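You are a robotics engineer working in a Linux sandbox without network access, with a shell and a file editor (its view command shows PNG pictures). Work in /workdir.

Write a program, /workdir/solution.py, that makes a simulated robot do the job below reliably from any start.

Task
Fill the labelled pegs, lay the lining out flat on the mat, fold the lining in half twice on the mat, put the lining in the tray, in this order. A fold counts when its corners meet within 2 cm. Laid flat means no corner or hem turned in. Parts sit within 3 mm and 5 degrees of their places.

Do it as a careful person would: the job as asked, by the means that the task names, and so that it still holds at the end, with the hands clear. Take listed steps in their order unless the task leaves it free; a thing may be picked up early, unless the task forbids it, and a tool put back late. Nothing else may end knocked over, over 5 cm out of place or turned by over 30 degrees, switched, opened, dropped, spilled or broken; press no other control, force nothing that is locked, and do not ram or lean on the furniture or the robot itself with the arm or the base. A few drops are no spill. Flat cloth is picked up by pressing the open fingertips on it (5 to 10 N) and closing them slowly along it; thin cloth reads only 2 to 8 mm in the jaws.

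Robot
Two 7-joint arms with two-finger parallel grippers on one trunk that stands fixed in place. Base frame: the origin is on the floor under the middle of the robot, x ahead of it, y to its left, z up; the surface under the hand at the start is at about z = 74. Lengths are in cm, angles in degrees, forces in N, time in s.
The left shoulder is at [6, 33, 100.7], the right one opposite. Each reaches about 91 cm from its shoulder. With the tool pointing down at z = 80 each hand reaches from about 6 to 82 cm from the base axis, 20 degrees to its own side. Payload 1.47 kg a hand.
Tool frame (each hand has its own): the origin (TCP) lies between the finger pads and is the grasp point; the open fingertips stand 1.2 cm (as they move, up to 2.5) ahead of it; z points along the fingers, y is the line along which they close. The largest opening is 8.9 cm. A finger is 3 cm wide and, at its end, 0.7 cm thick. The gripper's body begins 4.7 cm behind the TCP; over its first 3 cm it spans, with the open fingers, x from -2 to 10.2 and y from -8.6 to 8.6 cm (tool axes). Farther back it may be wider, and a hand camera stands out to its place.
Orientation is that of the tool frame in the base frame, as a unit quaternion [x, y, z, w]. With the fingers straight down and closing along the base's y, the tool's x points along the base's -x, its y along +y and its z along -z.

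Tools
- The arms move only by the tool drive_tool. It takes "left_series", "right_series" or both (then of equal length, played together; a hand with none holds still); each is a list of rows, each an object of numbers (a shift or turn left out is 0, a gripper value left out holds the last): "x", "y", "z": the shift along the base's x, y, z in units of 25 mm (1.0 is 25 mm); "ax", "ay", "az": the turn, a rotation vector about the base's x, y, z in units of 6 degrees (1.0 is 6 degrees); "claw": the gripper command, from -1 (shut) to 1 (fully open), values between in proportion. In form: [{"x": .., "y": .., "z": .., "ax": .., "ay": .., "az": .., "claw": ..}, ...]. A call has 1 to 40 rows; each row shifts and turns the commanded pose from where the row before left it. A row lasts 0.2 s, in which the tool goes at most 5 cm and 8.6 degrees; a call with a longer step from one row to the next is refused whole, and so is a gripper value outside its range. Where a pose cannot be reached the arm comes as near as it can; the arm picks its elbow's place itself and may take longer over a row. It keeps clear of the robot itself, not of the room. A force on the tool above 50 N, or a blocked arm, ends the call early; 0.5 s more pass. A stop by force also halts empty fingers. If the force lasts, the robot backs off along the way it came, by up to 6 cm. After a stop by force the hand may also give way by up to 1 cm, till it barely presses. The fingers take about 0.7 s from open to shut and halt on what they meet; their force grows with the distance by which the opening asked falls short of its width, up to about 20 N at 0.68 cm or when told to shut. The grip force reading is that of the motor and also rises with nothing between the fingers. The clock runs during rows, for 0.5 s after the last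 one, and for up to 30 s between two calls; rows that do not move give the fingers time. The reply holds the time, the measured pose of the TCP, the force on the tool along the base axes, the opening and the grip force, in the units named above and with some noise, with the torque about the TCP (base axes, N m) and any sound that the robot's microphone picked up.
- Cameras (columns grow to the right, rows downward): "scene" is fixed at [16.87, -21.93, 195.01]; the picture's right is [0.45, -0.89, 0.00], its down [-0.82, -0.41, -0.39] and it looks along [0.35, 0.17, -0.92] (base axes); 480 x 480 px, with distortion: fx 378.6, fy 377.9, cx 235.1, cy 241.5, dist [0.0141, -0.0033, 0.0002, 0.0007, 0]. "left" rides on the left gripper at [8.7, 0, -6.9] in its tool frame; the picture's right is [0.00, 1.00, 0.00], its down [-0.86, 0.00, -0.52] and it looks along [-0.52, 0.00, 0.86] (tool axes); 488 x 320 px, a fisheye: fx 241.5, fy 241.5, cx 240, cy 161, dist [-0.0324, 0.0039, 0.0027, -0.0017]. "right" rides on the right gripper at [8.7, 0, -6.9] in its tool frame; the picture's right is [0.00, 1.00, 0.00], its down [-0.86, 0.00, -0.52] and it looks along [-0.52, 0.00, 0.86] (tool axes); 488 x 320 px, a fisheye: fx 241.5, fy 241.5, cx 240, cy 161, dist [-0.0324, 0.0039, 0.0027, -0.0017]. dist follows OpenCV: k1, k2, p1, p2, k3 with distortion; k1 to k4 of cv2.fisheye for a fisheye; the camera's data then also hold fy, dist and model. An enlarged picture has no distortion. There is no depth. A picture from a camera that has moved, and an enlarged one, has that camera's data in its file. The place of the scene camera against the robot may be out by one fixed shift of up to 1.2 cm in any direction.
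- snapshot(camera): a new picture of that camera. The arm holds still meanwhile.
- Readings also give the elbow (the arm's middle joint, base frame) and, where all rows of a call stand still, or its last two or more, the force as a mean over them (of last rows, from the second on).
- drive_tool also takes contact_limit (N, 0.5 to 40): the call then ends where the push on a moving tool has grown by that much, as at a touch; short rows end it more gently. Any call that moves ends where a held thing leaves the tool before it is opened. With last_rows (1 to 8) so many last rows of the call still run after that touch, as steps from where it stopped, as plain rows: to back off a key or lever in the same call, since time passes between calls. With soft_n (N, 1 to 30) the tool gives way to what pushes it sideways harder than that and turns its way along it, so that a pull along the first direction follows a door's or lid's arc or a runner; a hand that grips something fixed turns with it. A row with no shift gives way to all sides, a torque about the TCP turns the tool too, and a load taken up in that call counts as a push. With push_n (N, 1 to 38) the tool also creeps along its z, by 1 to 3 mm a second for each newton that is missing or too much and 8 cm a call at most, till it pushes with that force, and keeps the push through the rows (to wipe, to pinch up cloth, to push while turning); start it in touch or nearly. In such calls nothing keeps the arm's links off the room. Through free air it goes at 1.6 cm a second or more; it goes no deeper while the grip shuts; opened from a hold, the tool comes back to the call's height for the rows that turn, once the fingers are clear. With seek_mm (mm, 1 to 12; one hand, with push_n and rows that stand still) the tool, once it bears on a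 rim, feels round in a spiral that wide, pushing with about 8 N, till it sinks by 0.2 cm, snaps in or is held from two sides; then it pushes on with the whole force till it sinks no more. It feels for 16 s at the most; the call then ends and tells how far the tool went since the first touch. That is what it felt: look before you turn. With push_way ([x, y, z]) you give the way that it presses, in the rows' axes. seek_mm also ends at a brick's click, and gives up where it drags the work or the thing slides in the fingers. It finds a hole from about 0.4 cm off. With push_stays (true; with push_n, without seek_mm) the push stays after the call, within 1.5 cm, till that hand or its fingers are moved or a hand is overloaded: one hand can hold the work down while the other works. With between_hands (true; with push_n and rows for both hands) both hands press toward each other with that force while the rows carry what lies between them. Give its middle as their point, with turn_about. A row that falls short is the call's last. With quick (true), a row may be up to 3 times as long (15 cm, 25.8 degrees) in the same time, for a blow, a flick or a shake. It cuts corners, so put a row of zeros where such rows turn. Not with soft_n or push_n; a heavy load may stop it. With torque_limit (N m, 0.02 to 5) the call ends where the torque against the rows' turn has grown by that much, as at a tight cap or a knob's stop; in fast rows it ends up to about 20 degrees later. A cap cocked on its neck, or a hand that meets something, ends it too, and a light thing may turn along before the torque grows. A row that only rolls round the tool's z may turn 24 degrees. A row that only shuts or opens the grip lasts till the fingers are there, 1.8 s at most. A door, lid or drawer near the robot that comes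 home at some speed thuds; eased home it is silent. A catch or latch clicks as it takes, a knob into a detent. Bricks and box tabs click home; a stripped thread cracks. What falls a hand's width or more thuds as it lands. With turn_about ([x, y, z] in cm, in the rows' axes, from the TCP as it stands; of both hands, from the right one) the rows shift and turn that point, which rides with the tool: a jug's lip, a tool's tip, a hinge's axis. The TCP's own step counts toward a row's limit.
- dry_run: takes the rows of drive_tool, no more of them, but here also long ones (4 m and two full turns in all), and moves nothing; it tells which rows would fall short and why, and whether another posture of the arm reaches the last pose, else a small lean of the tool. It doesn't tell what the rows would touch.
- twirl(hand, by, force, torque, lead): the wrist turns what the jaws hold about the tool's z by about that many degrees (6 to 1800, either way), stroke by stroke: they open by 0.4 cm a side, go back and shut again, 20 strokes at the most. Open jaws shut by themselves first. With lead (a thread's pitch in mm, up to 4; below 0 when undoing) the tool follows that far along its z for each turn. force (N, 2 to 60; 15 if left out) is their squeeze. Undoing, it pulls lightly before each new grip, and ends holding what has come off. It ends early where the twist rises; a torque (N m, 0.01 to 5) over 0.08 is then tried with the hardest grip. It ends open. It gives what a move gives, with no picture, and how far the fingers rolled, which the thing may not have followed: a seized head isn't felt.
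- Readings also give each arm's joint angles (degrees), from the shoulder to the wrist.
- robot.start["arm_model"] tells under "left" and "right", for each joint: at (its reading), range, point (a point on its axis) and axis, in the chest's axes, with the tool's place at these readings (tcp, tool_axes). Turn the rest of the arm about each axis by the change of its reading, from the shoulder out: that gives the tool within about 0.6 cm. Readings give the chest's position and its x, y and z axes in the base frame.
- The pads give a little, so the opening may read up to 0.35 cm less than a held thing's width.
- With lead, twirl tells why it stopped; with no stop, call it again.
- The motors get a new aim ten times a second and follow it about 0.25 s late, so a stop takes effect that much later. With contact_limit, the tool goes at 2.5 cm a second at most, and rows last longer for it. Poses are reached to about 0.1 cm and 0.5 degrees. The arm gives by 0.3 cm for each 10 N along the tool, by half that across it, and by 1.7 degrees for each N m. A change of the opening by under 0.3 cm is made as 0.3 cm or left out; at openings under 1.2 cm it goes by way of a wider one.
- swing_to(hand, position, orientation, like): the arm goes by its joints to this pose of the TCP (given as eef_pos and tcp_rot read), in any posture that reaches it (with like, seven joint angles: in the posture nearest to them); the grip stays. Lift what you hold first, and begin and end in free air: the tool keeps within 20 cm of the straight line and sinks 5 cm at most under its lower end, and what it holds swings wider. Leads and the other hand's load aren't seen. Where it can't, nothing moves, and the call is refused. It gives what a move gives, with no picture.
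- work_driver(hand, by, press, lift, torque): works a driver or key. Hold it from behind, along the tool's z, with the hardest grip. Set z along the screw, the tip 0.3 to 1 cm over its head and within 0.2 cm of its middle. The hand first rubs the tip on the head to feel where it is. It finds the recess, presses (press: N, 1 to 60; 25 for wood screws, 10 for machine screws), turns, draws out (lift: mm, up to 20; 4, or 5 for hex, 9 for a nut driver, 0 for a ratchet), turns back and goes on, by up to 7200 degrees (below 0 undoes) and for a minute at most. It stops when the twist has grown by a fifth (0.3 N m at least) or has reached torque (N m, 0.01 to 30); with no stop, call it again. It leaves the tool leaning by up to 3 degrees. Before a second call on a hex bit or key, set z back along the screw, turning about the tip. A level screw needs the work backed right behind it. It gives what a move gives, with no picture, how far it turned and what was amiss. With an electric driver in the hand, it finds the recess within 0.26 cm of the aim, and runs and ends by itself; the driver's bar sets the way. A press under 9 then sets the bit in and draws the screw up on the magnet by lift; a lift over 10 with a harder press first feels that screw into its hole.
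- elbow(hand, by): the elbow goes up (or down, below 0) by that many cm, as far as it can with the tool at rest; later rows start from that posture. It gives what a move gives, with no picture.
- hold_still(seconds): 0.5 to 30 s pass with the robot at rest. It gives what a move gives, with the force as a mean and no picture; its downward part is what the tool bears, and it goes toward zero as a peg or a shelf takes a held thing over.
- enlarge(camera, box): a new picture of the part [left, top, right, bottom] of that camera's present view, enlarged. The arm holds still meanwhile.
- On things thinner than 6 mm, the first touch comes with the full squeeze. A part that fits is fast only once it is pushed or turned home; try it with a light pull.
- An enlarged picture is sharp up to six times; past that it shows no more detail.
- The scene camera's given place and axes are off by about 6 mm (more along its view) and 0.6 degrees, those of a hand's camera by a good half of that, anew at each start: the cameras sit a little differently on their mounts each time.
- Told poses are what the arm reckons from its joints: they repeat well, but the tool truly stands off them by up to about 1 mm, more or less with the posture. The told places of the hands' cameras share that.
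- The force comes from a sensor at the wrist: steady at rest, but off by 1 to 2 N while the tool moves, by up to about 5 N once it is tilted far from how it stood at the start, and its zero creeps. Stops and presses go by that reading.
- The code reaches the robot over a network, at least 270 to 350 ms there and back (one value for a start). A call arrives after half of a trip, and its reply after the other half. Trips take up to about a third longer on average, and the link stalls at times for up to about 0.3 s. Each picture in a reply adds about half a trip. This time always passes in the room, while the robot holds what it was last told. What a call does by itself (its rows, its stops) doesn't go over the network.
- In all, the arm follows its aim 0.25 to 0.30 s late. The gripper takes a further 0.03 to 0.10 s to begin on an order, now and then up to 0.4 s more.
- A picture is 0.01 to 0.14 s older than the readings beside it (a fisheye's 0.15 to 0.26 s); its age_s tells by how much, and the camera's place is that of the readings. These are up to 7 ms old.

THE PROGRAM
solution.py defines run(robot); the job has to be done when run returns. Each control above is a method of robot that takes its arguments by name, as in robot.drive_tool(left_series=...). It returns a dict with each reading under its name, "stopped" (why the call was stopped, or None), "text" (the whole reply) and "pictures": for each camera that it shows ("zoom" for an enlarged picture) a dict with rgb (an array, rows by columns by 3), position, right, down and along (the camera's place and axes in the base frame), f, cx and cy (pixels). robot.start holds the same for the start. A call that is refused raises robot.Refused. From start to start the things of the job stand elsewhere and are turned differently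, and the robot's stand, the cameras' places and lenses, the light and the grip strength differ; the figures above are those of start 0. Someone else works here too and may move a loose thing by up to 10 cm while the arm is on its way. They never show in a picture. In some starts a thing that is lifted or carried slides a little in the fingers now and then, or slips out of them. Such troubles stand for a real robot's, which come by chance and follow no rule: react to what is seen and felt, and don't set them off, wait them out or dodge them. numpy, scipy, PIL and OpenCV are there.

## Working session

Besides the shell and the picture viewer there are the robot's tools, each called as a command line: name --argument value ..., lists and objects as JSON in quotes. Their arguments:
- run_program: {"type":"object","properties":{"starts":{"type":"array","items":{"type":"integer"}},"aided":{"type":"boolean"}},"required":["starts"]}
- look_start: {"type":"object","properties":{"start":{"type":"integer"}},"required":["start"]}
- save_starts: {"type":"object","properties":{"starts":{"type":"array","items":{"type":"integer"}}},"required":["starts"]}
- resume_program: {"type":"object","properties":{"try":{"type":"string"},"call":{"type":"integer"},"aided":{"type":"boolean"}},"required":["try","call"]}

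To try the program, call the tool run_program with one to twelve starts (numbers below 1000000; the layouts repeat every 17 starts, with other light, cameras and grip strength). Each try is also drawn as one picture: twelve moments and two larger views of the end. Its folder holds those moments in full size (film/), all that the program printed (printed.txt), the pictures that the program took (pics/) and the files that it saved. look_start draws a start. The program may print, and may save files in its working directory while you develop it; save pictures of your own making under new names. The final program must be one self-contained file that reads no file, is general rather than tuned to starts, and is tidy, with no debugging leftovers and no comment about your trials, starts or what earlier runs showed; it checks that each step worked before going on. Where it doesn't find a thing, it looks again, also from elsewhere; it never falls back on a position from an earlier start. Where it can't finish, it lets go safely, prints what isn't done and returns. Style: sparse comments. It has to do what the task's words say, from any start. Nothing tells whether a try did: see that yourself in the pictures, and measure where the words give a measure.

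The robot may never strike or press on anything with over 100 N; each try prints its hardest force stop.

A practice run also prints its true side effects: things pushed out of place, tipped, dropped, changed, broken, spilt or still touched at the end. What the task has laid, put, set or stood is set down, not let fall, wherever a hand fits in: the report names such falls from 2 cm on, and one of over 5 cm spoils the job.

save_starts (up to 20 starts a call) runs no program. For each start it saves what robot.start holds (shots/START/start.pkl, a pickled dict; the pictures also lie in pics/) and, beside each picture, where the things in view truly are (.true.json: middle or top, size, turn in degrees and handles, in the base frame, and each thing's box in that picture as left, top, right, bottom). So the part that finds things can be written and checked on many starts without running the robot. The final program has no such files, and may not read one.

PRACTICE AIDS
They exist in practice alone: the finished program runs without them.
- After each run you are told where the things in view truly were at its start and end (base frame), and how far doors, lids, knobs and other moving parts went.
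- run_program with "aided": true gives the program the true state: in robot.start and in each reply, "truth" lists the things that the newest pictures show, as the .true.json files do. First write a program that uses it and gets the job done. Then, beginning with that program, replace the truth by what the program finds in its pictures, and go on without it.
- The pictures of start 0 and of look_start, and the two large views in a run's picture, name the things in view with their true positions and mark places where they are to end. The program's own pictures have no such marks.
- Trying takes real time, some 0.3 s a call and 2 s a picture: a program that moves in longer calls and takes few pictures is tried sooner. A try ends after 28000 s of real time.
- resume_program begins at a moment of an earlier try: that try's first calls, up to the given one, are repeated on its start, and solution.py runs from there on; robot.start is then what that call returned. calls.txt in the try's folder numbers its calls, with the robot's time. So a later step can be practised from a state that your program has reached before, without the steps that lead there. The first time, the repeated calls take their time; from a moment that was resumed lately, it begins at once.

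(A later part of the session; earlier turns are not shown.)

```bash
cd /workdir; cat dev/p5_spread.py
```

```text
# ---------------------------------------------------------------- handling the lining

LONG, SHORT = 39.6, 32.4
TOUCH, BRINK = TABLE + 2.4, 22.0
TENT, ALONG, INSIDE = 4.2, 4.3, 1.6
TIP = 2.3
SPREAD, CURLED, ROUNDS = 0.65, 1.15, 80


def find_board(arms, edge=np.inf):
    """The middle of the board's right end, and the way to its left end, which may overhang the table's edge."""
    for view in (REST["left"], pose([40, 38], 104, 20, [-16, 0])):
        picture = look_from(arms, "left", view)
        plan = Plan(picture, under(picture), 26, TABLE + 0.8, 0.2)
        plan.near &= (plan.grid[..., 0] > 23) & (plan.grid[..., 1] < edge - 1.5)
        for points in plan.blobs("wood", 90):
            middle, yaw, long, short = box_round(points)
            yaw = 90 + wrap(yaw - 90, 180)
            if long < 27 and (long > 21 or points[:, 1].max() > edge - 2) and abs(short - 7.5) < 1.5:
                return middle - long / 2 * heading(yaw), yaw
    raise Failed("the board is not in view")


def slide_board(arms, board, goal):
    """Take the board by its long edges and slide it to this place of its right end and this yaw."""
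    grasp, release = (pose(end + 8 * heading(yaw), TABLE + 1.75, yaw) for end, yaw in (board, goal))
    arms.move("left", raised(grasp, 8), raised(grasp, 2), width=FULL_OPEN)
    arms.move("left", grasp, step=0.5, contact_limit=4)
    if arms.at("left")[2] < grasp[2] + 0.45:
        arms.grip({"left": 6.8}, 3)
        arms.move("left", raised(release, 0.2), step=1.5)
        arms.grip({"left": FULL_OPEN}, 2)
    arms.lift(["left"], 9)


def move_board(arms, goal, edge=np.inf):
    for _ in range(4):
        board = find_board(arms, edge)
        log('board', board, goal)
        if length(board[0] - goal[0]) < 2 and abs(board[1] - goal[1]) < 6:
            return
        slide_board(arms, board, goal)
    raise Failed("the board does not slide to its place")


def in_reach(hand, p):
    """This pose, with the fingers leaning outwards as far as the reach calls for."""
    way = unit(p[:2] - SHOULDER[hand][:2])
    leans = (p + np.r_[0, 0, 0, 0, angle * way] for angle in range(0, 50, 5))
    return next((q for q in leans if spare_reach(hand, q) > 2.5), p)


def tips_at(xy, z, way, lean, side=1):
    """The pose with the fingertips at this point, closing along `way` and leaning along it."""
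    p = pose(xy, z, bearing(way) + 90 * side, lean * way)
    p[:3] -= TIP * axes_of(p)[:, 2]
    return p


def look_down(arms, hand, xy, z, turned=False):
    """A picture from a camera straight over this place, with the hand as usual or turned half round."""
    mid = middle_yaw(hand, xy)
    yaw = 180.0 * SIDE[hand] if turned else float(np.clip(360 * round(mid / 360), mid - 168, mid + 168))
    view = pose(xy + 6.5 * heading(yaw), z, yaw, -16 * heading(yaw))
    arms.go({hand: view, **parked(arms, [hand])}, widths={hand: FULL_OPEN})
    return arms.snap(hand)


def see(arms, hand, xy, z=112, turned=False):
    return Outline(look_down(arms, hand, np.asarray(xy), z, turned))


def closer(arms, hand, outline):
    """The same outline from an enlarged picture, if that holds all of it."""
    if not outline.seen.all():
        return outline
    low, high = outline.pixels.min(0) - 14, outline.pixels.max(0) + 14
    sharper = Outline(arms.snap(hand, [int(v) for v in np.clip(np.r_[low, high], 0, [487, 319, 487, 319])]))
    return sharper if sharper.seen.all() else outline


def survey(arms, home):
    untwist(arms)
    for hand, shift in (("right", [0, 0]), ("left", [5, 30]), ("right", [0, -34])):
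        picture = look_down(arms, hand, home + shift, 112)
        if lining_mask(picture["image"]).any():
            break
    outline = Outline(picture)
    if length(outline.middle - home) > 14 or not outline.seen.all():
        xy = np.clip(outline.middle, [36, -42], [52, 36])
        hand = "left" if xy[1] > 0 else "right"
        outline = see(arms, hand, xy, 104 if xy[0] > 44 else 112)
    return closer(arms, hand, outline)


def claw_rows(start, end, count, shift=(0, 0)):
    return [dict(claw=claw_of(width), x=shift[0] / count / 2.5, y=shift[1] / count / 2.5)
            for width in np.linspace(start, end, count + 1)[1:]]


def make_room(arms, busy):
    if any(not arms.is_at(hand, rest) for hand, rest in parked(arms, busy).items()):
        arms.go(parked(arms, busy))


def land(arms, spots, width):
    """Bring the fingertips to just over these spots."""
    high = {hand: in_reach(hand, raised(spot, np.clip(arms.at(hand)[2] - spot[2], 3, 14))) for hand, spot in spots.items()}
    make_room(arms, spots)
    arms.go(high, {hand: raised(spot, 2.5) for hand, spot in spots.items()}, widths=dict.fromkeys(spots, width))
    if not all(arms.is_at(hand, raised(spot, 2.5)) for hand, spot in spots.items()):
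        raise Failed("the lining is out of reach")
    arms.go({hand: raised(spot, 0.5) for hand, spot in spots.items()}, step=0.5, contact_limit=8)


def check_hold(arms):
    if any(arms.width(hand) < 0.08 for hand in arms.holding):
        raise Failed("the lining is not in the fingers")


def pinch(arms, spots, push=8, width=TENT):
    """Raise a pleat under each hand; the hands close in as far as the pleats shorten the lining between them."""
    land(arms, spots, width)
    series = {}
    for hand, spot in spots.items():
        jaws, towards = heading(spot[3] + 90), unit(spots.get(OTHER[hand], spot)[:2] - spot[:2])
        series[hand] = [{}] * 3 + claw_rows(width, 0, 5, (jaws @ towards) * jaws * width / 2) + [{}]
    arms.play(series, push_n=push)
    arms.lift(spots, 3, step=1.5)
    rep(arms, 'pinched', spots)
    check_hold(arms)


def unpinch(arms, outward, lean=0.0):
    """Lay the short ends outwards, then open the fingers on the mat, which pulls the pleats out."""
    stops, series = [{}, {}, {}], {}
    for hand, out in outward.items():
        here = arms.at(hand)
        for stop, (back, z, tilt) in zip(stops, [(0, 5, lean), (3, 0.9, lean), (2.5, 0.6, 0)]):
            stop[hand] = pose(here[:2] - back * out, TOUCH + z, here[3], tilt * out)
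        series[hand] = [{}] * 4 + claw_rows(0.3, TENT + 0.4, 7, 4.8 * out) + [{}]
        del arms.holding[hand]
    arms.go(*stops, step=1.2)
    rep(arms, 'touched', outward)
    arms.play(series, push_n=5)
    arms.lift(outward, 7)
    rep(arms, 'released', [])


def tip_ways(arms, hands):
    """For each of these hands, the way along its jaws on which the tip of its corner lies."""
    jaws = {hand: heading(arms.at(hand)[3] + 90) for hand in hands}
    return {hand: -way * np.sign(way @ heading(arms.at(hand)[3] - arms.holding[hand])) for hand, way in jaws.items()}


def bear(arms, *stops, step=3.0):
    """Move hands that hold the lining."""
    stops = [{hand: in_reach(hand, p) for hand, p in stop.items()} for stop in stops]
    arms.go(*stops, step=step)
    check_hold(arms)
    if any(length(arms.at(hand)[:3] - p[:3]) > 3 for hand, p in stops[-1].items()):
        raise Failed("the lining cannot be carried there")


def put_down(arms, home):
    """Lower whatever part of the lining the hands hold to the mat and let go of it."""
    hands = list(arms.holding)
    arms.holding.clear()
    if hands:
        low = {hand: pose(np.clip(arms.at(hand)[:2], home - [12, 17], home + [12, 42]), TOUCH + 3, arms.at(hand)[3])
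               for hand in hands}
        arms.go(low, step=3)
        arms.grip(dict.fromkeys(hands, TENT))
    arms.go({hand: raised(arms.at(hand), max(0.0, 90 - arms.at(hand)[2])) for hand in HANDS})


# ---------------------------------------------------------------- laying the lining flat

def at_corner(arms, hand, corner, towards, facing):
    """The pose that pinches one hem near the corner, such that the hand can turn the corner to `facing`."""
    u, v = sorted(corner["sides"], key=lambda side: -side @ towards)
    xy = corner["tip"] + ALONG * u + INSIDE * unit(v - (v @ u) * u)
    turn = wrap(facing - bearing(corner["inward"]))
    yaw = min(yaw_choices(hand, xy, bearing(u) + 90, span=186), key=lambda y: abs(y + turn - 80 * SIDE[hand]))
    yaw = float(np.clip(yaw, middle_yaw(hand, xy) - 172, middle_yaw(hand, xy) + 172))
    arms.holding[hand] = yaw + turn - facing
    return pose(xy, TOUCH, yaw)


def flaw(corner):
    """How unlike a plain, flat corner of the lining this one is."""
    runs = min(max(corner["runs"]), 7) + min(*corner["runs"], 5)
    return abs(corner["angle"] - 88) + 100 * corner["crooked"] + 4 * (12 - runs)


def better_side(corner, outline):
    """The corner's straighter side, or the one that seems the longer where both are straight."""
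    if min(corner["runs"]) < 9:
        return corner["sides"][int(np.argmax(corner["runs"]))]
    return max(corner["sides"], key=lambda side: ((outline.points - corner["tip"]) @ side).max())


def is_free(arms, hand, xy):
    """Whether this hand can get at this place, clear of the table's edge, the leaflet and the other hand."""
    return (xy[0] > BRINK + 2.5 and (xy[0] < FAR_LIMIT - 2 or xy[1] > 27) and reaches(hand, pose(xy, TOUCH + 3), 2)
            and length(xy - arms.at(OTHER[hand])[:2]) > 20 * (OTHER[hand] in arms.holding))


def free_corners(arms, hand, home, outline):
    return [corner for corner in outline.corners()
            if corner["tip"][1] > home[1] - 23 and is_free(arms, hand, corner["tip"] + 3 * corner["inward"])]


def abreast(arms, middle, gap, z, splay=0):
    """The hands side by side; the held corners face each other, turned away from the robot by `splay`."""
    return {hand: pose(middle + [0, SIDE[hand] * gap / 2], z, arms.holding[hand] - SIDE[hand] * (90 - splay))
            for hand in HANDS}


def tauten(arms, middle, z, splay=0):
    """Lift the lining, draw the hands apart until it is taut and return their distance."""
    gap = length(arms.at("left")[:3] - arms.at("right")[:3]) - 1.5
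    bear(arms, {hand: raised(arms.at(hand), 6) for hand in HANDS}, abreast(arms, middle, gap, z, splay))
    apart = abreast(arms, middle, 50, z, splay)
    arms.go({hand: np.r_[apart[hand][:4], arms.at(hand)[4:]] for hand in HANDS}, step=0.5, contact_limit=3)
    check_hold(arms)
    rep(arms, 'taut')
    return length(arms.at("left")[:3] - arms.at("right")[:3]) - 0.5


def lay_by_hem(arms, home, gap, drop):
    """Let the lining hang from the hem between the hands, draw it out towards the robot and let go."""
    top = TOUCH + drop - INSIDE

    def stop(x, z):
        return abreast(arms, home + [x, 0], gap, z, 45)

    bear(arms, stop(15, top + 2))
    bear(arms, stop(13, top - 1), stop(1, (top + TOUCH) / 2), stop(-9, TOUCH + 6), stop(-12, TOUCH + 5), step=2.5)
    unpinch(arms, tip_ways(arms, HANDS))


def trail(arms, home):
    """Let the lining hang from the left hand and lay it down as a rope."""
    here, yaw = arms.at("left"), arms.holding["left"] - 90
    bear(arms, {"left": pose(here[:2] * 0.6 + [17, 10], 106, here[3] * 0.6 + yaw * 0.4)},
         {"left": pose([43, 12], 127, yaw, [12, -8])}, {"left": pose(home + [2, -10], 126, yaw, [18, -28])}, step=4)
    bear(arms, {"left": pose(home + [3, 18], 103, yaw, [5, -5])}, {"left": pose(home + [3, 42], 82, yaw)}, step=3.5)


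def fetch(arms, home, outline):
    """Lift the lining by its middle, which undoes folds, and lower it on the free part of the mat."""
    tray, hand = find_tray(arms), "left" if outline.middle[1] > home[1] else "right"
    grid = outline.middle + np.mgrid[-20:21:2, -20:21:2].reshape(2, -1).T
    spots = [xy for xy in grid if outline.depth(xy) > 2 and is_free(arms, hand, xy)
             and tray.level(xy + 3.5 * SQUARE).max() < DECK]
    if not spots:
        raise Failed("the lining is out of reach")
    spot = pose(max(spots, key=outline.depth), TOUCH, 90 * SIDE[hand])
    arms.holding[hand] = 0
    pinch(arms, {hand: spot})
    bear(arms, {hand: raised(spot, 24)}, {hand: pose(home + [0, 10], TOUCH + 16, spot[3])})
    put_down(arms, home)


def open_out(arms, home, outline, missed):
    """From any state: the rope's tail is a corner, and the stretched diagonal lays the next corner bare."""
    corners = [corner for corner in free_corners(arms, "left", home, outline)
               if all(length(corner["tip"] - tip) > 2.5 for tip in missed)]
    if not corners or outline.area > 0.88 * np.prod(box_round(outline.points)[2:]):
        return fetch(arms, home, outline)
    corner = min(corners, key=lambda c: flaw(c) + c["tip"][0] / 3)
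    log('corner', short(corner), round(flaw(corner)))
    missed.append(corner["tip"])
    pinch(arms, {"left": at_corner(arms, "left", corner, better_side(corner, outline), -90)})
    missed.clear()
    trail(arms, home)
    rep(arms, 'trailed', ['left'])
    held, corners = arms.at("left")[:2], free_corners(arms, "right", home, see(arms, "right", home + [2, 2], 104))
    if not corners:
        raise Failed("the lining's tail is out of reach")
    corner = max(corners, key=lambda c: length(c["tip"] - held) - flaw(c) / 8)
    log('tail', short(corner), round(flaw(corner)))
    pinch(arms, {"right": at_corner(arms, "right", corner, corner["sides"][int(np.argmax(corner["runs"]))], 90)})
    gap = tauten(arms, home + [-10, 6], 104)
    for _ in range(2):
        log('gap', round(gap, 1))
        middle = home + [0, gap / 2 - 16]
        bear(arms, abreast(arms, middle + [-12, 0], gap, 104), abreast(arms, middle + [9, 0], gap, 82),
             abreast(arms, middle + [13, 0], gap, TOUCH + 4), step=2.5)
        unpinch(arms, tip_ways(arms, ["left"]))
        held, outline = arms.at("right")[:2], see(arms, "left", home + [0, 12], 104)
        corners = [c for c in free_corners(arms, "left", home, outline)
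                   if 24 < length(c["tip"] - held) < 40 and c["tip"][0] < held[0] - 10]
        for c in corners: log('  ', short(c), round(flaw(c)), round(length(c['tip'] - held), 1))
        rep(arms, 'triangle', []); log('area', round(outline.area / LONG / SHORT, 2))
        if not corners or outline.area > SPREAD * LONG * SHORT:
            return unpinch(arms, tip_ways(arms, ["right"]))
        corner = min(corners, key=lambda c: flaw(c) - length(c["tip"] - held))
        pinch(arms, {"left": at_corner(arms, "left", corner, held - corner["tip"], -45)})
        gap = tauten(arms, home + [4, 2], 104, 45)
        if gap < LONG - 3:
            break
    log('hem gap', round(gap, 1))
    lay_by_hem(arms, home, gap, SHORT if length(corner["tip"] - held) > SHORT - 1 else LONG)


def sides_of(corners):
    return np.linalg.norm(corners - np.roll(corners, -1, 0), axis=1)


def is_plain(corner):
    return corner["blunt"] < 0.8 and abs(corner["angle"] - 90) < 13 and corner["crooked"] < 0.15


class Sheet:
    """How a spread lining differs from a flat one. Its corners run counter-clockwise from the near right one."""

    def __init__(self, outline):
        self.outline = outline
        self.slant = bearing(outline.axes[0])
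        indices = outline.outermost()
        corners = [outline.corner(index, 2.6, 7) for index in indices]
        self.points = outline.points[indices]
        self.plain = np.array([is_plain(corner) for corner in corners])
        self.curled = [0.6 < corner["blunt"] < 2 and abs(corner["angle"] - 90) < 13 for corner in corners]
        boxed = [(outline.stretch(index, -12, 12) @ outline.axes.T * signs).max(0) * signs @ outline.axes
                 for index, signs in zip(indices, SQUARE)]
        self.tips = np.where(self.plain[:, None], [corner["tip"] for corner in corners], boxed)
        sides = sides_of(self.tips)
        deep, wide = sides[[0, 2]].max() - SHORT, sides[[1, 3]].max() - SHORT
        self.lengthwise = deep > 1.8 > wide
        self.seems_lengthwise = wide < 1.8 and (deep > 1.8 or abs(wide) < abs(deep))
        scale = np.clip(np.max(sides / [SHORT, LONG, SHORT, LONG]), 0.98, 1.02)
        self.lack = [SHORT, LONG, SHORT, LONG] - sides / scale
        self.share = outline.area / (LONG * SHORT * scale ** 2)
        skew = length(self.tips[2] - self.tips[0]) - length(self.tips[3] - self.tips[1])
        dent = -min(outline.depth(xy) for a, b in zip(self.tips, np.roll(self.tips, 1, 0)) for xy in np.linspace(a, b, 12)[2:-2])
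        self.full = (self.lack.max() < 1.1 and self.share > 0.95 and abs(skew) < 2.2 and dent < 0.9
                     and self.tips[:, 0].min() > BRINK + 0.4)
        log('  share', round(self.share, 3), 'lack', self.lack, 'skew', round(skew, 1), 'hem', round(dent, 1), 'spread',
            [f"{'+' if p else '-'}{c['blunt']:.1f}/{c['angle']:.0f}/{c['crooked']:.2f}" for c, p in zip(corners, self.plain)], round(self.slant))

    def inside(self, k, along, deep):
        """The place so far from this corner along its near or far hem, and so far inside that hem."""
        return self.tips[k] + along * unit(self.tips[3 - k] - self.tips[k]) + deep * unit(self.tips[k ^ 1] - self.tips[k])

    def comb_spots(self):
        """Two places along the far hem for the hands to take, if it is long enough."""
        spots = {}
        for hand, k in (("left", 2), ("right", 1)):
            places = [self.inside(k, along, 4.9) for along in range(4, 12)]
            spots[hand] = next((xy for xy in places if self.outline.depth(xy) > 3.2), places[-1])
        return spots if length(spots["left"] - spots["right"]) > 21 and spots["left"][0] > BRINK + 10 else None


def comb(arms, home, sheet):
    """Take the lining by a pleat along its far hem and draw it up over the table's edge."""
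    yaw = bearing(sheet.tips[2] - sheet.tips[1])
    arms.holding = dict.fromkeys(HANDS, 0)
    pinch(arms, {hand: pose(xy, TOUCH, yaw + 180 * SIDE[hand]) for hand, xy in sheet.comb_spots().items()})
    gap = length(arms.at("left")[:2] - arms.at("right")[:2])

    def stop(x, z, lean=0):
        return {hand: pose([x, home[1] + SIDE[hand] * gap / 2], z, 90 + 180 * SIDE[hand], [-lean, 0]) for hand in HANDS}

    top = 112 if sheet.seems_lengthwise else 106
    bear(arms, {hand: raised(arms.at(hand), 12) for hand in HANDS}, stop(36, top), stop(BRINK - 2.4, top, 15))
    rep(arms, 'hang')
    bear(arms, stop(BRINK - 2.4, 90, 15))
    rep(arms, 'low'); log(*[arms.reading[h + k] for h in HANDS for k in ('_elbow', '_joint angles')])
    bear(arms, stop(28, 86, 15), stop(40, 83), stop(home[0] + SHORT / 2 - 7, TOUCH + 5), step=2)
    rep(arms, 'drawn')
    unpinch(arms, dict.fromkeys(HANDS, heading(0)), 25)


def lift_off(arms, hands):
    """Raise the fingers from the lining, parted, since it can catch between shut ones."""
    arms.lift(hands, 6, step=1.5, widths={hand: max(1.5, arms.width(hand)) for hand in hands})


def drag(arms, first, *stops, width=0, push=4):
    """Press on the lining with the fingertips at the first stop and slide it along through the others."""
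    land(arms, first, width)
    level = [{hand: np.r_[p[:2], arms.at(hand)[2], p[3:]] for hand, p in stop.items()} for stop in stops]
    arms.play({hand: [{}] * 8 + rows + [{}] for hand, rows in arms.rows(level, 1.2, 5.5).items()}, push_n=push)
    rep(arms, 'dragged', first)
    lift_off(arms, first)


def flanking(left, right):
    return {"left": pose(left, TOUCH, 90), "right": pose(right, TOUCH, -90)}


def turn(arms, home, sheet, by):
    """Press near two opposite corners and turn the lining by this angle, clear of the leaflet and the tray."""
    outline, first = sheet.outline, 90 - by / 2
    line = outline.middle + np.outer(np.linspace(-19, 19, 77), heading(first))
    line = [xy for xy in line if outline.depth(xy) > 2.2 and xy[0] > BRINK + 2.5]
    if len(line) < 50:
        raise Failed("the lining is too narrow to be turned")
    middle, radius = (line[0] + line[-1]) / 2, length(line[-1] - line[0]) / 2
    path = [(middle, 0)]
    for angle in np.linspace(0, by, 10):
        x, y = ((outline.points - middle) @ [heading(angle), heading(angle + 90)]).T
        ahead = min(home[0] - (x.min() + x.max()) / 2, FAR_LIMIT - 1.5 - x.max())
        path.append(([max(ahead, BRINK + 2.5 + radius * abs(heading(first + angle)[0])),
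                      home[1] + max(-(y.min() + y.max()) / 2, -22.5 - y.min())], angle))
    log('turn', round(radius, 1), middle, round(by))
    drag(arms, *({hand: pose(centre + SIDE[hand] * radius * heading(first + angle), TOUCH,
                             first + angle - 90 + 90 * SIDE[hand]) for hand in HANDS} for centre, angle in path))


def stretch(arms, home, sheet):
    """Press on the two corners that lie too close together by the most, and draw them to their places."""
    corners, wanted = sheet.tips, home + SQUARE * [SHORT / 2, LONG / 2]
    pairs = [pair for pair in ((2, 0), (3, 1), (2, 1), (3, 0)) if corners[pair, 0].min() > BRINK + 0.6] or [(2, 1)]
    pair = max(pairs, key=lambda p: length(wanted[p[0]] - wanted[p[1]]) - length(corners[p[0]] - corners[p[1]]))
    spots = [sheet.inside(k, *np.add([2.2, 1.3], 1.1 * sheet.curled[k])) + sheet.points[k] - corners[k] for k in pair]
    shifts = [wanted[k] - corners[k] + 0.4 * unit(wanted[k] - wanted[other]) for k, other in (pair, pair[::-1])]
    log('pair', pair)
    drag(arms, *(flanking(*np.maximum(xy, [BRINK + 2.4, -np.inf])) for xy in (spots, np.add(spots, shifts))))


def widen(arms, home, sheet):
    """Press near both ends of the far hem and draw them apart, which pulls its pleats out."""
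    ends = sheet.points[[2, 1]]
    spots = ends + [sheet.inside(k, 2.5, 2.5) - sheet.tips[k] for k in (2, 1)]
    apart = spots - ends + [ends[:, 0].mean(), home[1]] + np.outer([1, -1], [0, SHORT / 2 + 0.5])
    drag(arms, *({"left": pose(left, TOUCH, 10), "right": pose(right, TOUCH, -20)} for left, right in (spots, apart)))


def wipe(arms, home, sheet):
    """Slide the near hem over the table's edge and draw it back, which opens corners that are turned under."""
    near = np.array([sheet.inside(k, 6, 12) for k in (3, 0)])
    far = np.array([sheet.inside(k, 4, 3) for k in (2, 1)])
    shift = np.array([BRINK + 2.5, home[1]]) - [near[:, 0].min(), near[:, 1].mean()]
    drag(arms, flanking(*near), flanking(*(near + shift)))
    drag(arms, flanking(*(far + shift)), flanking(*(far - far.mean(0) + home + [SHORT / 2 - 3, 0])))


def brush(arms, sheet, k):
    """Brush outwards just over this corner, which opens a flap, while the other hand holds the lining down."""
    hand, tip, way = "right" if k < 2 else "left", sheet.tips[k], unit(SQUARE[k] @ sheet.outline.axes)
    yaw = min(yaw_choices(hand, tip, bearing(way) + 90, span=176), key=lambda y: abs(tip[0] - 9 * heading(y)[0] - 40))

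    def stop(back):
        p = tips_at(tip - back * way, TABLE, way, 10)
        return np.r_[p[:3], yaw, p[4:]]

    anchor = tip - 33 * way
    land(arms, {hand: stop(2 * abs(sheet.outline.depth(tip)) + 3.5),
                OTHER[hand]: pose(anchor, TOUCH, min(yaw_choices(OTHER[hand], anchor, yaw), key=abs))}, 0)
    arms.play({OTHER[hand]: [{}] * 8}, push_n=4, push_stays=True)
    arms.move(hand, raised(stop(0.5), 0.45), raised(stop(-1.5), 0.35), step=0.6)
    rep(arms, 'brushed')
    lift_off(arms, HANDS)


def hem_lines(outline, tip, sides):
    """How far inside each of the two sides from this tip the outline runs, 1 to 10 cm along them."""
    near = (outline.points[np.linalg.norm(outline.points - tip, axis=1) < 13] - tip) @ sides.T
    return np.array([[near[abs(near[:, a] - run) < 0.4, 1 - a].min(initial=4) for run in range(1, 11)] for a in (0, 1)])


def inspect_corner(arms, hand, tip, sides):
    """Where two hems meet, and their heights 1 to 10 cm from there: seen aslant, what is raised juts out."""
    way = -unit(sides.sum(0))
    untwist(arms)
    make_room(arms, [hand])
    yaw = yaw_choices(hand, tip, bearing(way), 360, 180)[0]
    arms.move(hand, pose(tip - 11 * way, 88, yaw, 25 * way), width=FULL_OPEN)
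    aslant = Outline(arms.snap(hand))
    above = see(arms, hand, tip, 93, way[0] > 0)
    tip = tip + np.median(hem_lines(above, tip, sides)[::-1, 4:8], axis=1) @ sides
    heights = hem_lines(above, tip, sides) - hem_lines(aslant, tip, sides)
    return tip, heights - np.median(heights[:, 5:], axis=1, keepdims=True)


def bend_back(arms, hand, tip, along, inward):
    """Take a hem that stands up by its faces and turn it over once, which bends its crease the other way."""
    spot, way = tip + 1.5 * along + 1.8 * inward, unit(inward + 0.3 * along)
    yaw = max(yaw_choices(hand, spot, bearing(along), span=176), key=lambda y: -heading(y) @ along)

    def stop(run, z, lean=0):
        return pose(spot + run * way, TOUCH + z, yaw, lean * inward)

    land(arms, {hand: stop(0, -0.1)}, TENT)
    arms.grip({hand: 0}, 4)
    rep(arms, 'gripped', [hand])
    arms.move(hand, stop(2, 4.5), stop(6.5, 6.5), stop(11, 4.5), stop(13, 1.4), step=1.5)
    arms.move(hand, stop(13, 0.4), step=0.5)
    arms.move(hand, stop(11, 4.5), stop(6.5, 6.5), stop(1, 3.5, 10), step=1.5)
    arms.grip({hand: 3})
    lift_off(arms, [hand])


def settle_corner(arms, sheet, k):
    """Bend this corner back while it stands up, and return how often that was done."""
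    hand, tip, sides = "right" if k < 2 else "left", sheet.tips[k], -SQUARE[k][:, None] * sheet.outline.axes
    for count in range(3):
        tip, heights = inspect_corner(arms, hand, tip, sides)
        rep(arms, 'CLOSE', []); log('  close', k, tip, count, 'heights', round(heights[:, 0].sum(), 2), heights[0, :4], heights[1, :4])
        if heights[:, 0].sum() < CURLED:
            return count
        hem = heights[:, 1:4].sum(1).argmax()
        bend_back(arms, hand, tip, sides[hem], sides[1 - hem])
    return 3


def remedy(sheet, done):
    """The next step, given the steps that were done since the lining was last opened out."""
    marks = [k for k, step in enumerate(done) if step in ("comb", "wipe", "turn")]
    last, recent = (done[marks[-1]], done[marks[-1]:]) if marks else (None, done)
    nearly, may_comb = sheet.share > 0.9, sheet.comb_spots() is not None
    if sheet.share < SPREAD - 0.08 * bool(marks) or len(done) > 26 or done.count("trouble") > 2:
        return "open"
    if abs(sheet.slant) > 22 and "align" not in recent:
        return "align"
    if "comb" not in done and not nearly and "stretch" not in done:
        may_widen = 20 < length(sheet.points[2] - sheet.points[1]) < SHORT - 1 and "widen" not in recent
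        return "comb" if may_comb else "widen" if may_widen else "turn" if len(marks) < 3 else "open"
    if sheet.lengthwise or (sheet.seems_lengthwise and last != "turn"):
        return "turn"
    if done[-2:] == ["turn", "turn"] and sheet.share < 0.8 and may_comb:
        return "comb"
    if not sheet.full and recent.count("stretch") < (4 if nearly else 3):
        return "stretch"
    if nearly and not sheet.plain[[0, 3]].all() and last != "wipe":
        return "wipe"
    for k in np.flatnonzero(~sheet.plain):
        if nearly and k not in recent:
            return k
    return "comb" if last == "turn" and may_comb and sheet.plain[[1, 2]].any() else "turn"


def lay_flat(arms, home):
    done, missed, bends = [], [], 0
    for _ in range(ROUNDS):
        try:
            outline = survey(arms, home)
            rep(arms, 'LOOK', [])
            sheet = Sheet(outline)
            if sheet.full and sheet.plain.all():
                count = sum(settle_corner(arms, sheet, k) for k in (0, 1, 3, 2)) if bends < 8 else 0
                if not count:
                    return
                done, bends = ["wipe"], bends + count
                continue
            step = remedy(sheet, done)
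            log('STEP', step, [arms.reading[h + '_joint angles'] for h in HANDS])
            done = [] if step == "open" else done + [step]
            if step == "open":
                open_out(arms, home, outline, missed)
            elif step == "align":
                turn(arms, home, sheet, -sheet.slant)
            elif step == "turn":
                turn(arms, home, sheet, max(-96, -90 - sheet.slant))
            elif step in range(4):
                brush(arms, sheet, step)
                settle_corner(arms, sheet, step)
            else:
                dict(comb=comb, stretch=stretch, widen=widen, wipe=wipe)[step](arms, home, sheet)
        except Failed as trouble:
            log('TROUBLE', trouble)
            done.append("trouble")
            put_down(arms, home)
    raise Failed("the lining does not lie flat")
```

```bash
cd /workdir; cat dev/p1_core.py dev/p2_clothsee.py
```

```text
"""Fill the tray's pegs, lay the lining flat, fold it twice and put it in the tray.

Lengths are in cm and angles in degrees, in the base frame. A hand's pose is
[x, y, z, yaw, lean x, lean y]: the lean is the way in which the fingers tilt from straight down.
"""
import cv2
import numpy as np
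from scipy import ndimage, optimize
from scipy.spatial.transform import Rotation

HANDS = ("left", "right")
OTHER = {"left": "right", "right": "left"}
SIDE = {"left": 1.0, "right": -1.0}
SHOULDER = {"left": np.array([6.0, 33.0, 100.7]), "right": np.array([6.0, -33.0, 100.7])}
DOWN = np.diag([-1.0, 1.0, -1.0])
FULL_OPEN = 8.9
TABLE = 74.0


class Failed(Exception):
    """A step that could not be done."""


def heading(angle):
    return np.array([np.cos(np.radians(angle)), np.sin(np.radians(angle))])


def bearing(v):
    return float(np.degrees(np.arctan2(v[1], v[0])))


def wrap(angle, period=360.0):
    return (angle + period / 2) % period - period / 2


def length(v):
    return float(np.linalg.norm(v))


def unit(v):
    return np.asarray(v, float) / max(length(v), 1e-9)


def left_of(v):
    return np.array([-v[1], v[0]])


def pose(xy, z, yaw=0.0, lean=(0.0, 0.0)):
    return np.array([xy[0], xy[1], z, yaw, lean[0], lean[1]], float)


def raised(p, dz):
    return p + [0, 0, dz, 0, 0, 0]


def axes_of(p):
    tilt = Rotation.from_rotvec([p[5], -p[4], 0.0], degrees=True)
    return (tilt * Rotation.from_euler("z", p[3], degrees=True)).as_matrix() @ DOWN


def middle_yaw(hand, xy):
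    """The yaw at which the wrist's last joint is in the middle of its range."""
    return bearing(np.asarray(xy)[:2] - SHOULDER[hand][:2]) + 180.0 * SIDE[hand]


def yaw_choices(hand, xy, yaw, period=180.0, span=170.0):
    mid = middle_yaw(hand, xy)
    base = mid + wrap(yaw - mid, period)
    return [base + k * period for k in range(-4, 5) if abs(base + k * period - mid) <= span]


def spare_reach(hand, p):
    """By how much the arm could stretch farther at this pose."""
    along = axes_of(p)[:, 2]
    v = p[:3] - 24.7 * along - SHOULDER[hand]
    axial = float(v @ along)
    return 64.6 - float(np.hypot(axial, length(v - axial * along) - 7.6))


def reaches(hand, p, spare=1.0):
    wrist = p[:3] - 24.7 * axes_of(p)[:, 2] - SHOULDER[hand]
    return spare_reach(hand, p) > spare and length(wrist) > 16.5


def gap_to_line(points, start, end):
    share = np.clip((points - start) @ (end - start) / max(length(end - start) ** 2, 1e-9), 0, 1)
    return np.linalg.norm(points - start - np.multiply.outer(share, end - start), axis=-1)


def claw_of(width):
    return float(np.clip(2 * width / FULL_OPEN - 1, -1, 1))


class Arms:
    """The robot's two arms, moved by poses."""

    def __init__(self, robot):
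        self.robot = robot
        self.reading = robot.start
        self.holding = {}  # for each hand on a corner, its yaw less the way in which that corner opens
        self.blocked = []  # grasps on the way to which the fingers met something
        self.squint = 0.0  # how far to the side the right camera sees what is between the fingers

    def call(self, name, **args):
        try:
            reply = getattr(self.robot, name)(**args)
        except self.robot.Refused as refusal:
            raise Failed(f"the robot refused {name}: {refusal}") from None
        if "left_eef_pos" in reply:
            self.reading = reply
        return reply

    def at(self, hand):
        place = np.array(self.reading[hand + "_eef_pos"], float)
        axes = Rotation.from_quat(self.reading[hand + "_tcp_rot"]).as_matrix()
        along = axes[:, 2]
        lean = unit(along[:2]) * np.degrees(np.arctan2(length(along[:2]), -along[2]))
        level = Rotation.from_rotvec([-lean[1], lean[0], 0.0], degrees=True).as_matrix() @ axes @ DOWN
        guess = middle_yaw(hand, place) + SIDE[hand] * self.reading[hand + "_joint angles"][6]
        return pose(place, place[2], guess + wrap(bearing(level[:, 0]) - guess), lean)

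    def width(self, hand):
        return float(self.reading[hand + "_grip_width"])

    def force(self, hand):
        return np.array(self.reading.get(hand + "_mean force", self.reading[hand + "_wrist_force"]), float)

    def rows(self, stops, step=4.5, turn=8.0, widths=None):
        """Rows that take the hands through these stops, each a dict of hand and pose."""
        now = {hand: self.at(hand) for stop in stops for hand in stop}
        series = {hand: [] for hand in now}
        for stop in stops:
            spans = {hand: stop.get(hand, now[hand]) - now[hand] for hand in now}
            count = max(max(length(d[:3]) / step, length(d[3:]) / turn) for d in spans.values())
            count = max(1, int(np.ceil(count)))
            for hand, span in spans.items():
                for _ in range(count):
                    after = now[hand] + span / count
                    spin = Rotation.from_matrix(axes_of(after) @ axes_of(now[hand]).T).as_rotvec(degrees=True)
                    values = np.r_[span[:3] / count / 2.5, spin / 6.0]
                    series[hand].append(dict(zip(("x", "y", "z", "ax", "ay", "az"), map(float, values))))
                    now[hand] = after
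        for hand, width in (widths or {}).items():
            series[hand][0]["claw"] = claw_of(width)
        return series

    def play(self, series, **options):
        count = len(next(iter(series.values())))
        for first in range(0, count, 40):
            part = {hand + "_series": rows[first:first + 40] for hand, rows in series.items()}
            reply = self.call("drive_tool", **part, **options)
            if reply["stopped"]:
                break
        return reply

    def go(self, *stops, step=4.5, turn=8.0, widths=None, **options):
        return self.play(self.rows(stops, step, turn, widths), **options)

    def move(self, hand, *poses, width=None, **options):
        return self.go(*({hand: p} for p in poses), widths=None if width is None else {hand: width}, **options)

    def grip(self, widths, count=1, **options):
        """Take the jaws to these widths, evenly over so many rows."""
        series = {hand: [{"claw": claw_of(w)} for w in np.linspace(self.width(hand), width, count + 1)[1:]] + [{}]
                  for hand, width in widths.items()}
        return self.play(series, **options)

    def snap(self, camera, box=None):
        if box is None:
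            picture = dict(self.call("snapshot", camera=camera)["pictures"][camera])
        else:
            picture = dict(self.call("enlarge", camera=camera, box=box)["pictures"]["zoom"])
        picture["image"] = balanced(picture["rgb"])[0]
        return picture

    def lift(self, hands, by, **options):
        return self.go({hand: raised(self.at(hand), by) for hand in hands}, **options)

    def is_at(self, hand, p):
        return length(self.at(hand)[:3] - p[:3]) < 0.6 and length(self.at(hand)[3:] - p[3:]) < 4


# ---------------------------------------------------------------- pictures

def frame_of(picture):
    return np.array([picture["right"], picture["down"], picture["along"]], float)


def project(picture, points):
    """Pixels of points in the base frame."""
    local = (np.asarray(points, float) - picture["position"]) @ frame_of(picture).T
    radius = np.maximum(np.hypot(local[..., 0], local[..., 1]), 1e-9)
    if picture.get("model") == "fisheye":
        angle = np.minimum(np.arctan2(radius, local[..., 2]), 1.5)
        scale = angle * np.polyval(np.r_[picture["dist"][::-1], 1.0], angle ** 2) / radius
    else:
        scale = 1.0 / np.maximum(local[..., 2], 1e-3)
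    return local[..., :2] * scale[..., None] * [picture["f"], picture.get("fy", picture["f"])] + [
        picture["cx"], picture["cy"]]


def rays(picture, pixels):
    """Unit directions in the base frame through these pixels."""
    flat = (np.asarray(pixels, float) - [picture["cx"], picture["cy"]]) / [
        picture["f"], picture.get("fy", picture["f"])]
    radius = np.maximum(np.linalg.norm(flat, axis=-1, keepdims=True), 1e-9)
    angle = np.arctan(radius)
    if picture.get("model") == "fisheye":
        angle = radius
        for _ in range(8):
            angle = radius / np.polyval(np.r_[picture["dist"][::-1], 1.0], angle ** 2)
    return np.concatenate([flat / radius * np.sin(angle), np.cos(angle)], -1) @ frame_of(picture)


def on_level(picture, pixels, z):
    way = rays(picture, pixels)
    return picture["position"] + way * (z - picture["position"][2]) / np.minimum(way[..., 2:], -1e-3)


MAT_COLOUR = np.array([72.0, 105.0, 91.0])


def balanced(rgb, gain=None):
    """The picture with each channel scaled so that the green mat has its usual colour, and that scale."""
    image = rgb.astype(np.float32)
    if gain is None:
        hsv = cv2.cvtColor(image / 255, cv2.COLOR_RGB2HSV)
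        mat = (hsv[..., 0] > 85) & (hsv[..., 0] < 200) & (hsv[..., 1] > 0.15) & (hsv[..., 2] > 0.15)
        gain = MAT_COLOUR / np.median(image[mat], axis=0) if mat.mean() > 0.02 else np.ones(3)
    return image * np.asarray(gain, np.float32), gain


def hsv_of(image):
    return cv2.cvtColor(np.maximum(image, 0).astype(np.float32) / 255, cv2.COLOR_RGB2HSV).transpose(2, 0, 1)


# ---------------------------------------------------------------- seeing the lining

SPACING = 0.2
SQUARE = np.array([[-1, -1], [1, -1], [1, 1], [-1, 1]])


def clear_of_gripper(picture):
    """The part of a hand camera's picture that the open gripper and the lens's rim leave free."""
    rows, cols = np.mgrid[:picture["rgb"].shape[0], :picture["rgb"].shape[1]]
    if picture.get("model") != "fisheye":
        return rows >= 0
    inside = (np.hypot(cols - 243.5, rows - 160) < 236) & (rows > 0)
    return inside & ((rows < 192) | ((abs(cols - 243.5) < 72) & (rows < 290)))


def lining_mask(image):
    hue, sat, val = hsv_of(cv2.GaussianBlur(image, (0, 0), 0.7))
    yellow = (hue > 36) & (hue < 75) & (val > 0.05)
    sure = cv2.morphologyEx((yellow & (sat > 0.56) & (val > 0.16)).astype(np.uint8), cv2.MORPH_OPEN, np.ones((3, 3)))
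    likely = yellow & (sat > 0.30) & ((hue > 41) | (sat > 0.5))
    labels, _ = ndimage.label(likely)
    counts = np.bincount(labels[sure > 0], minlength=2)
    counts[0] = 0
    if counts.max() < 40:
        return np.zeros(image.shape[:2], bool)
    mask = cv2.morphologyEx((labels == counts.argmax()).astype(np.uint8), cv2.MORPH_CLOSE, np.ones((3, 3)))
    return ndimage.binary_fill_holes(mask)


def resampled(ring):
    ring = np.vstack([ring, ring[:1]])
    run = np.r_[0, np.cumsum(np.linalg.norm(np.diff(ring, axis=0), axis=1))]
    marks = np.arange(0, run[-1], SPACING)
    return np.stack([np.interp(marks, run, ring[:, k]) for k in (0, 1)], 1)


class Outline:
    """The lining's outline in one picture, on the level of the table, counter-clockwise."""

    def __init__(self, picture):
        self.picture = picture
        self.mask = lining_mask(picture["image"])
        if not self.mask.any():
            raise Failed("the lining is not in view")
        fine = cv2.resize(cv2.GaussianBlur(self.mask.astype(np.float32), (0, 0), 0.6), None, fx=3, fy=3) > 0.5
        ring = max(cv2.findContours(fine.astype(np.uint8), cv2.RETR_EXTERNAL, cv2.CHAIN_APPROX_NONE)[0], key=len)
        self.pixels = ndimage.gaussian_filter1d((ring[:, 0] - 1) / 3.0, 1.5, axis=0, mode="wrap")
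        points = np.clip(on_level(picture, self.pixels, TABLE + 0.2)[:, :2], -150, 200)
        if cv2.contourArea(points.astype(np.float32), oriented=True) < 0:
            points = points[::-1]
        self.points = resampled(points)
        free = ndimage.binary_erosion(clear_of_gripper(picture), iterations=2)
        spots = self.pixel_of(self.points)
        self.seen = free[spots[:, 1], spots[:, 0]]
        moments = cv2.moments(self.points.astype(np.float32))
        self.area = moments["m00"]
        self.middle = np.array([moments["m10"], moments["m01"]]) / max(self.area, 1e-6)
        self.axes = heading(wrap(box_round(self.points)[1], 90) + np.array([0, 90])).T

    def pixel_of(self, points):
        spots = project(self.picture, np.c_[points, np.full(len(points), TABLE + 0.2)])
        return np.clip(np.round(spots), 0, np.array(self.mask.shape[::-1]) - 1).astype(int)

    def depth(self, xy):
        """How far inside the outline this place lies."""
        return cv2.pointPolygonTest(self.points.astype(np.float32), (float(xy[0]), float(xy[1])), True)

    def stretch(self, index, start, end):
        """The outline's points from so many cm after this point to so many."""
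        steps = np.arange(round(start / SPACING), round(end / SPACING) + 1)
        return self.points[(index + steps) % len(self.points)]

    def corners(self):
        """Pointed places: dicts of tip, inward direction, opening angle and how crooked their sides are."""
        shift = round(2.0 / SPACING)
        ahead = np.roll(self.points, -shift, 0) - self.points
        behind = self.points - np.roll(self.points, shift, 0)
        turn = np.degrees(np.arctan2(behind[:, 0] * ahead[:, 1] - behind[:, 1] * ahead[:, 0], (ahead * behind).sum(1)))
        peaks = (turn == ndimage.maximum_filter1d(turn, 2 * shift + 1, mode="wrap")) & (turn > 28) & self.seen
        return [self.corner(index, 0.8, 3.5) for index in np.flatnonzero(peaks)]

    def corner(self, index, start, end):
        """The corner at this point, from lines through the outline so many cm to either side of it."""
        tip, lines, crooked = self.points[index], [], 0.0
        for part in (self.stretch(index, start, end), self.stretch(index, -end, -start)):
            mean = part.mean(0)
            way = np.linalg.svd(part - mean, full_matrices=False)[2][0]
            lines.append((mean, way if way @ (mean - tip) > 0 else -way))
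            crooked = max(crooked, float(np.std((part - mean) @ left_of(way))))
        (a, u), (b, v) = lines
        meet = a + u * np.linalg.lstsq(np.c_[u, -v], b - a, rcond=None)[0][0]
        return dict(tip=meet if length(meet - tip) < 0.6 else tip, meet=meet, inward=unit(u + v), sides=(u, v),
                    crooked=crooked, angle=float(np.degrees(np.arccos(np.clip(u @ v, -1, 1)))),
                    blunt=np.linalg.norm(self.points - meet, axis=1).min(),
                    runs=(self.straight(index, 1, a, u), self.straight(index, -1, b, v)))

    def outermost(self):
        """The indices of the four outermost points, counter-clockwise from the near right one."""
        return (self.points @ (SQUARE @ self.axes).T).argmax(0)

    def spans(self, axis):
        """The size along this axis of the outline's box, near both ends of the other axis and in its middle."""
        along, across = ((self.points - self.middle) @ self.axes[[axis, 1 - axis]].T).T
        return np.array([np.ptp(along[abs(across - mark) < 0.6]) for mark in (across.min() + 3, 0, across.max() - 3)])

    def straight(self, index, sense, point, way):
        """For how many cm the outline follows this line."""
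        part = self.stretch(index, 0, 12) if sense > 0 else self.stretch(index, -12, 0)[::-1]
        off = abs((part - point) @ left_of(way))[4:] > 0.3 + 0.02 * np.arange(len(part) - 4) * SPACING
        return (4 + (off.argmax() if off.any() else len(off))) * SPACING
```

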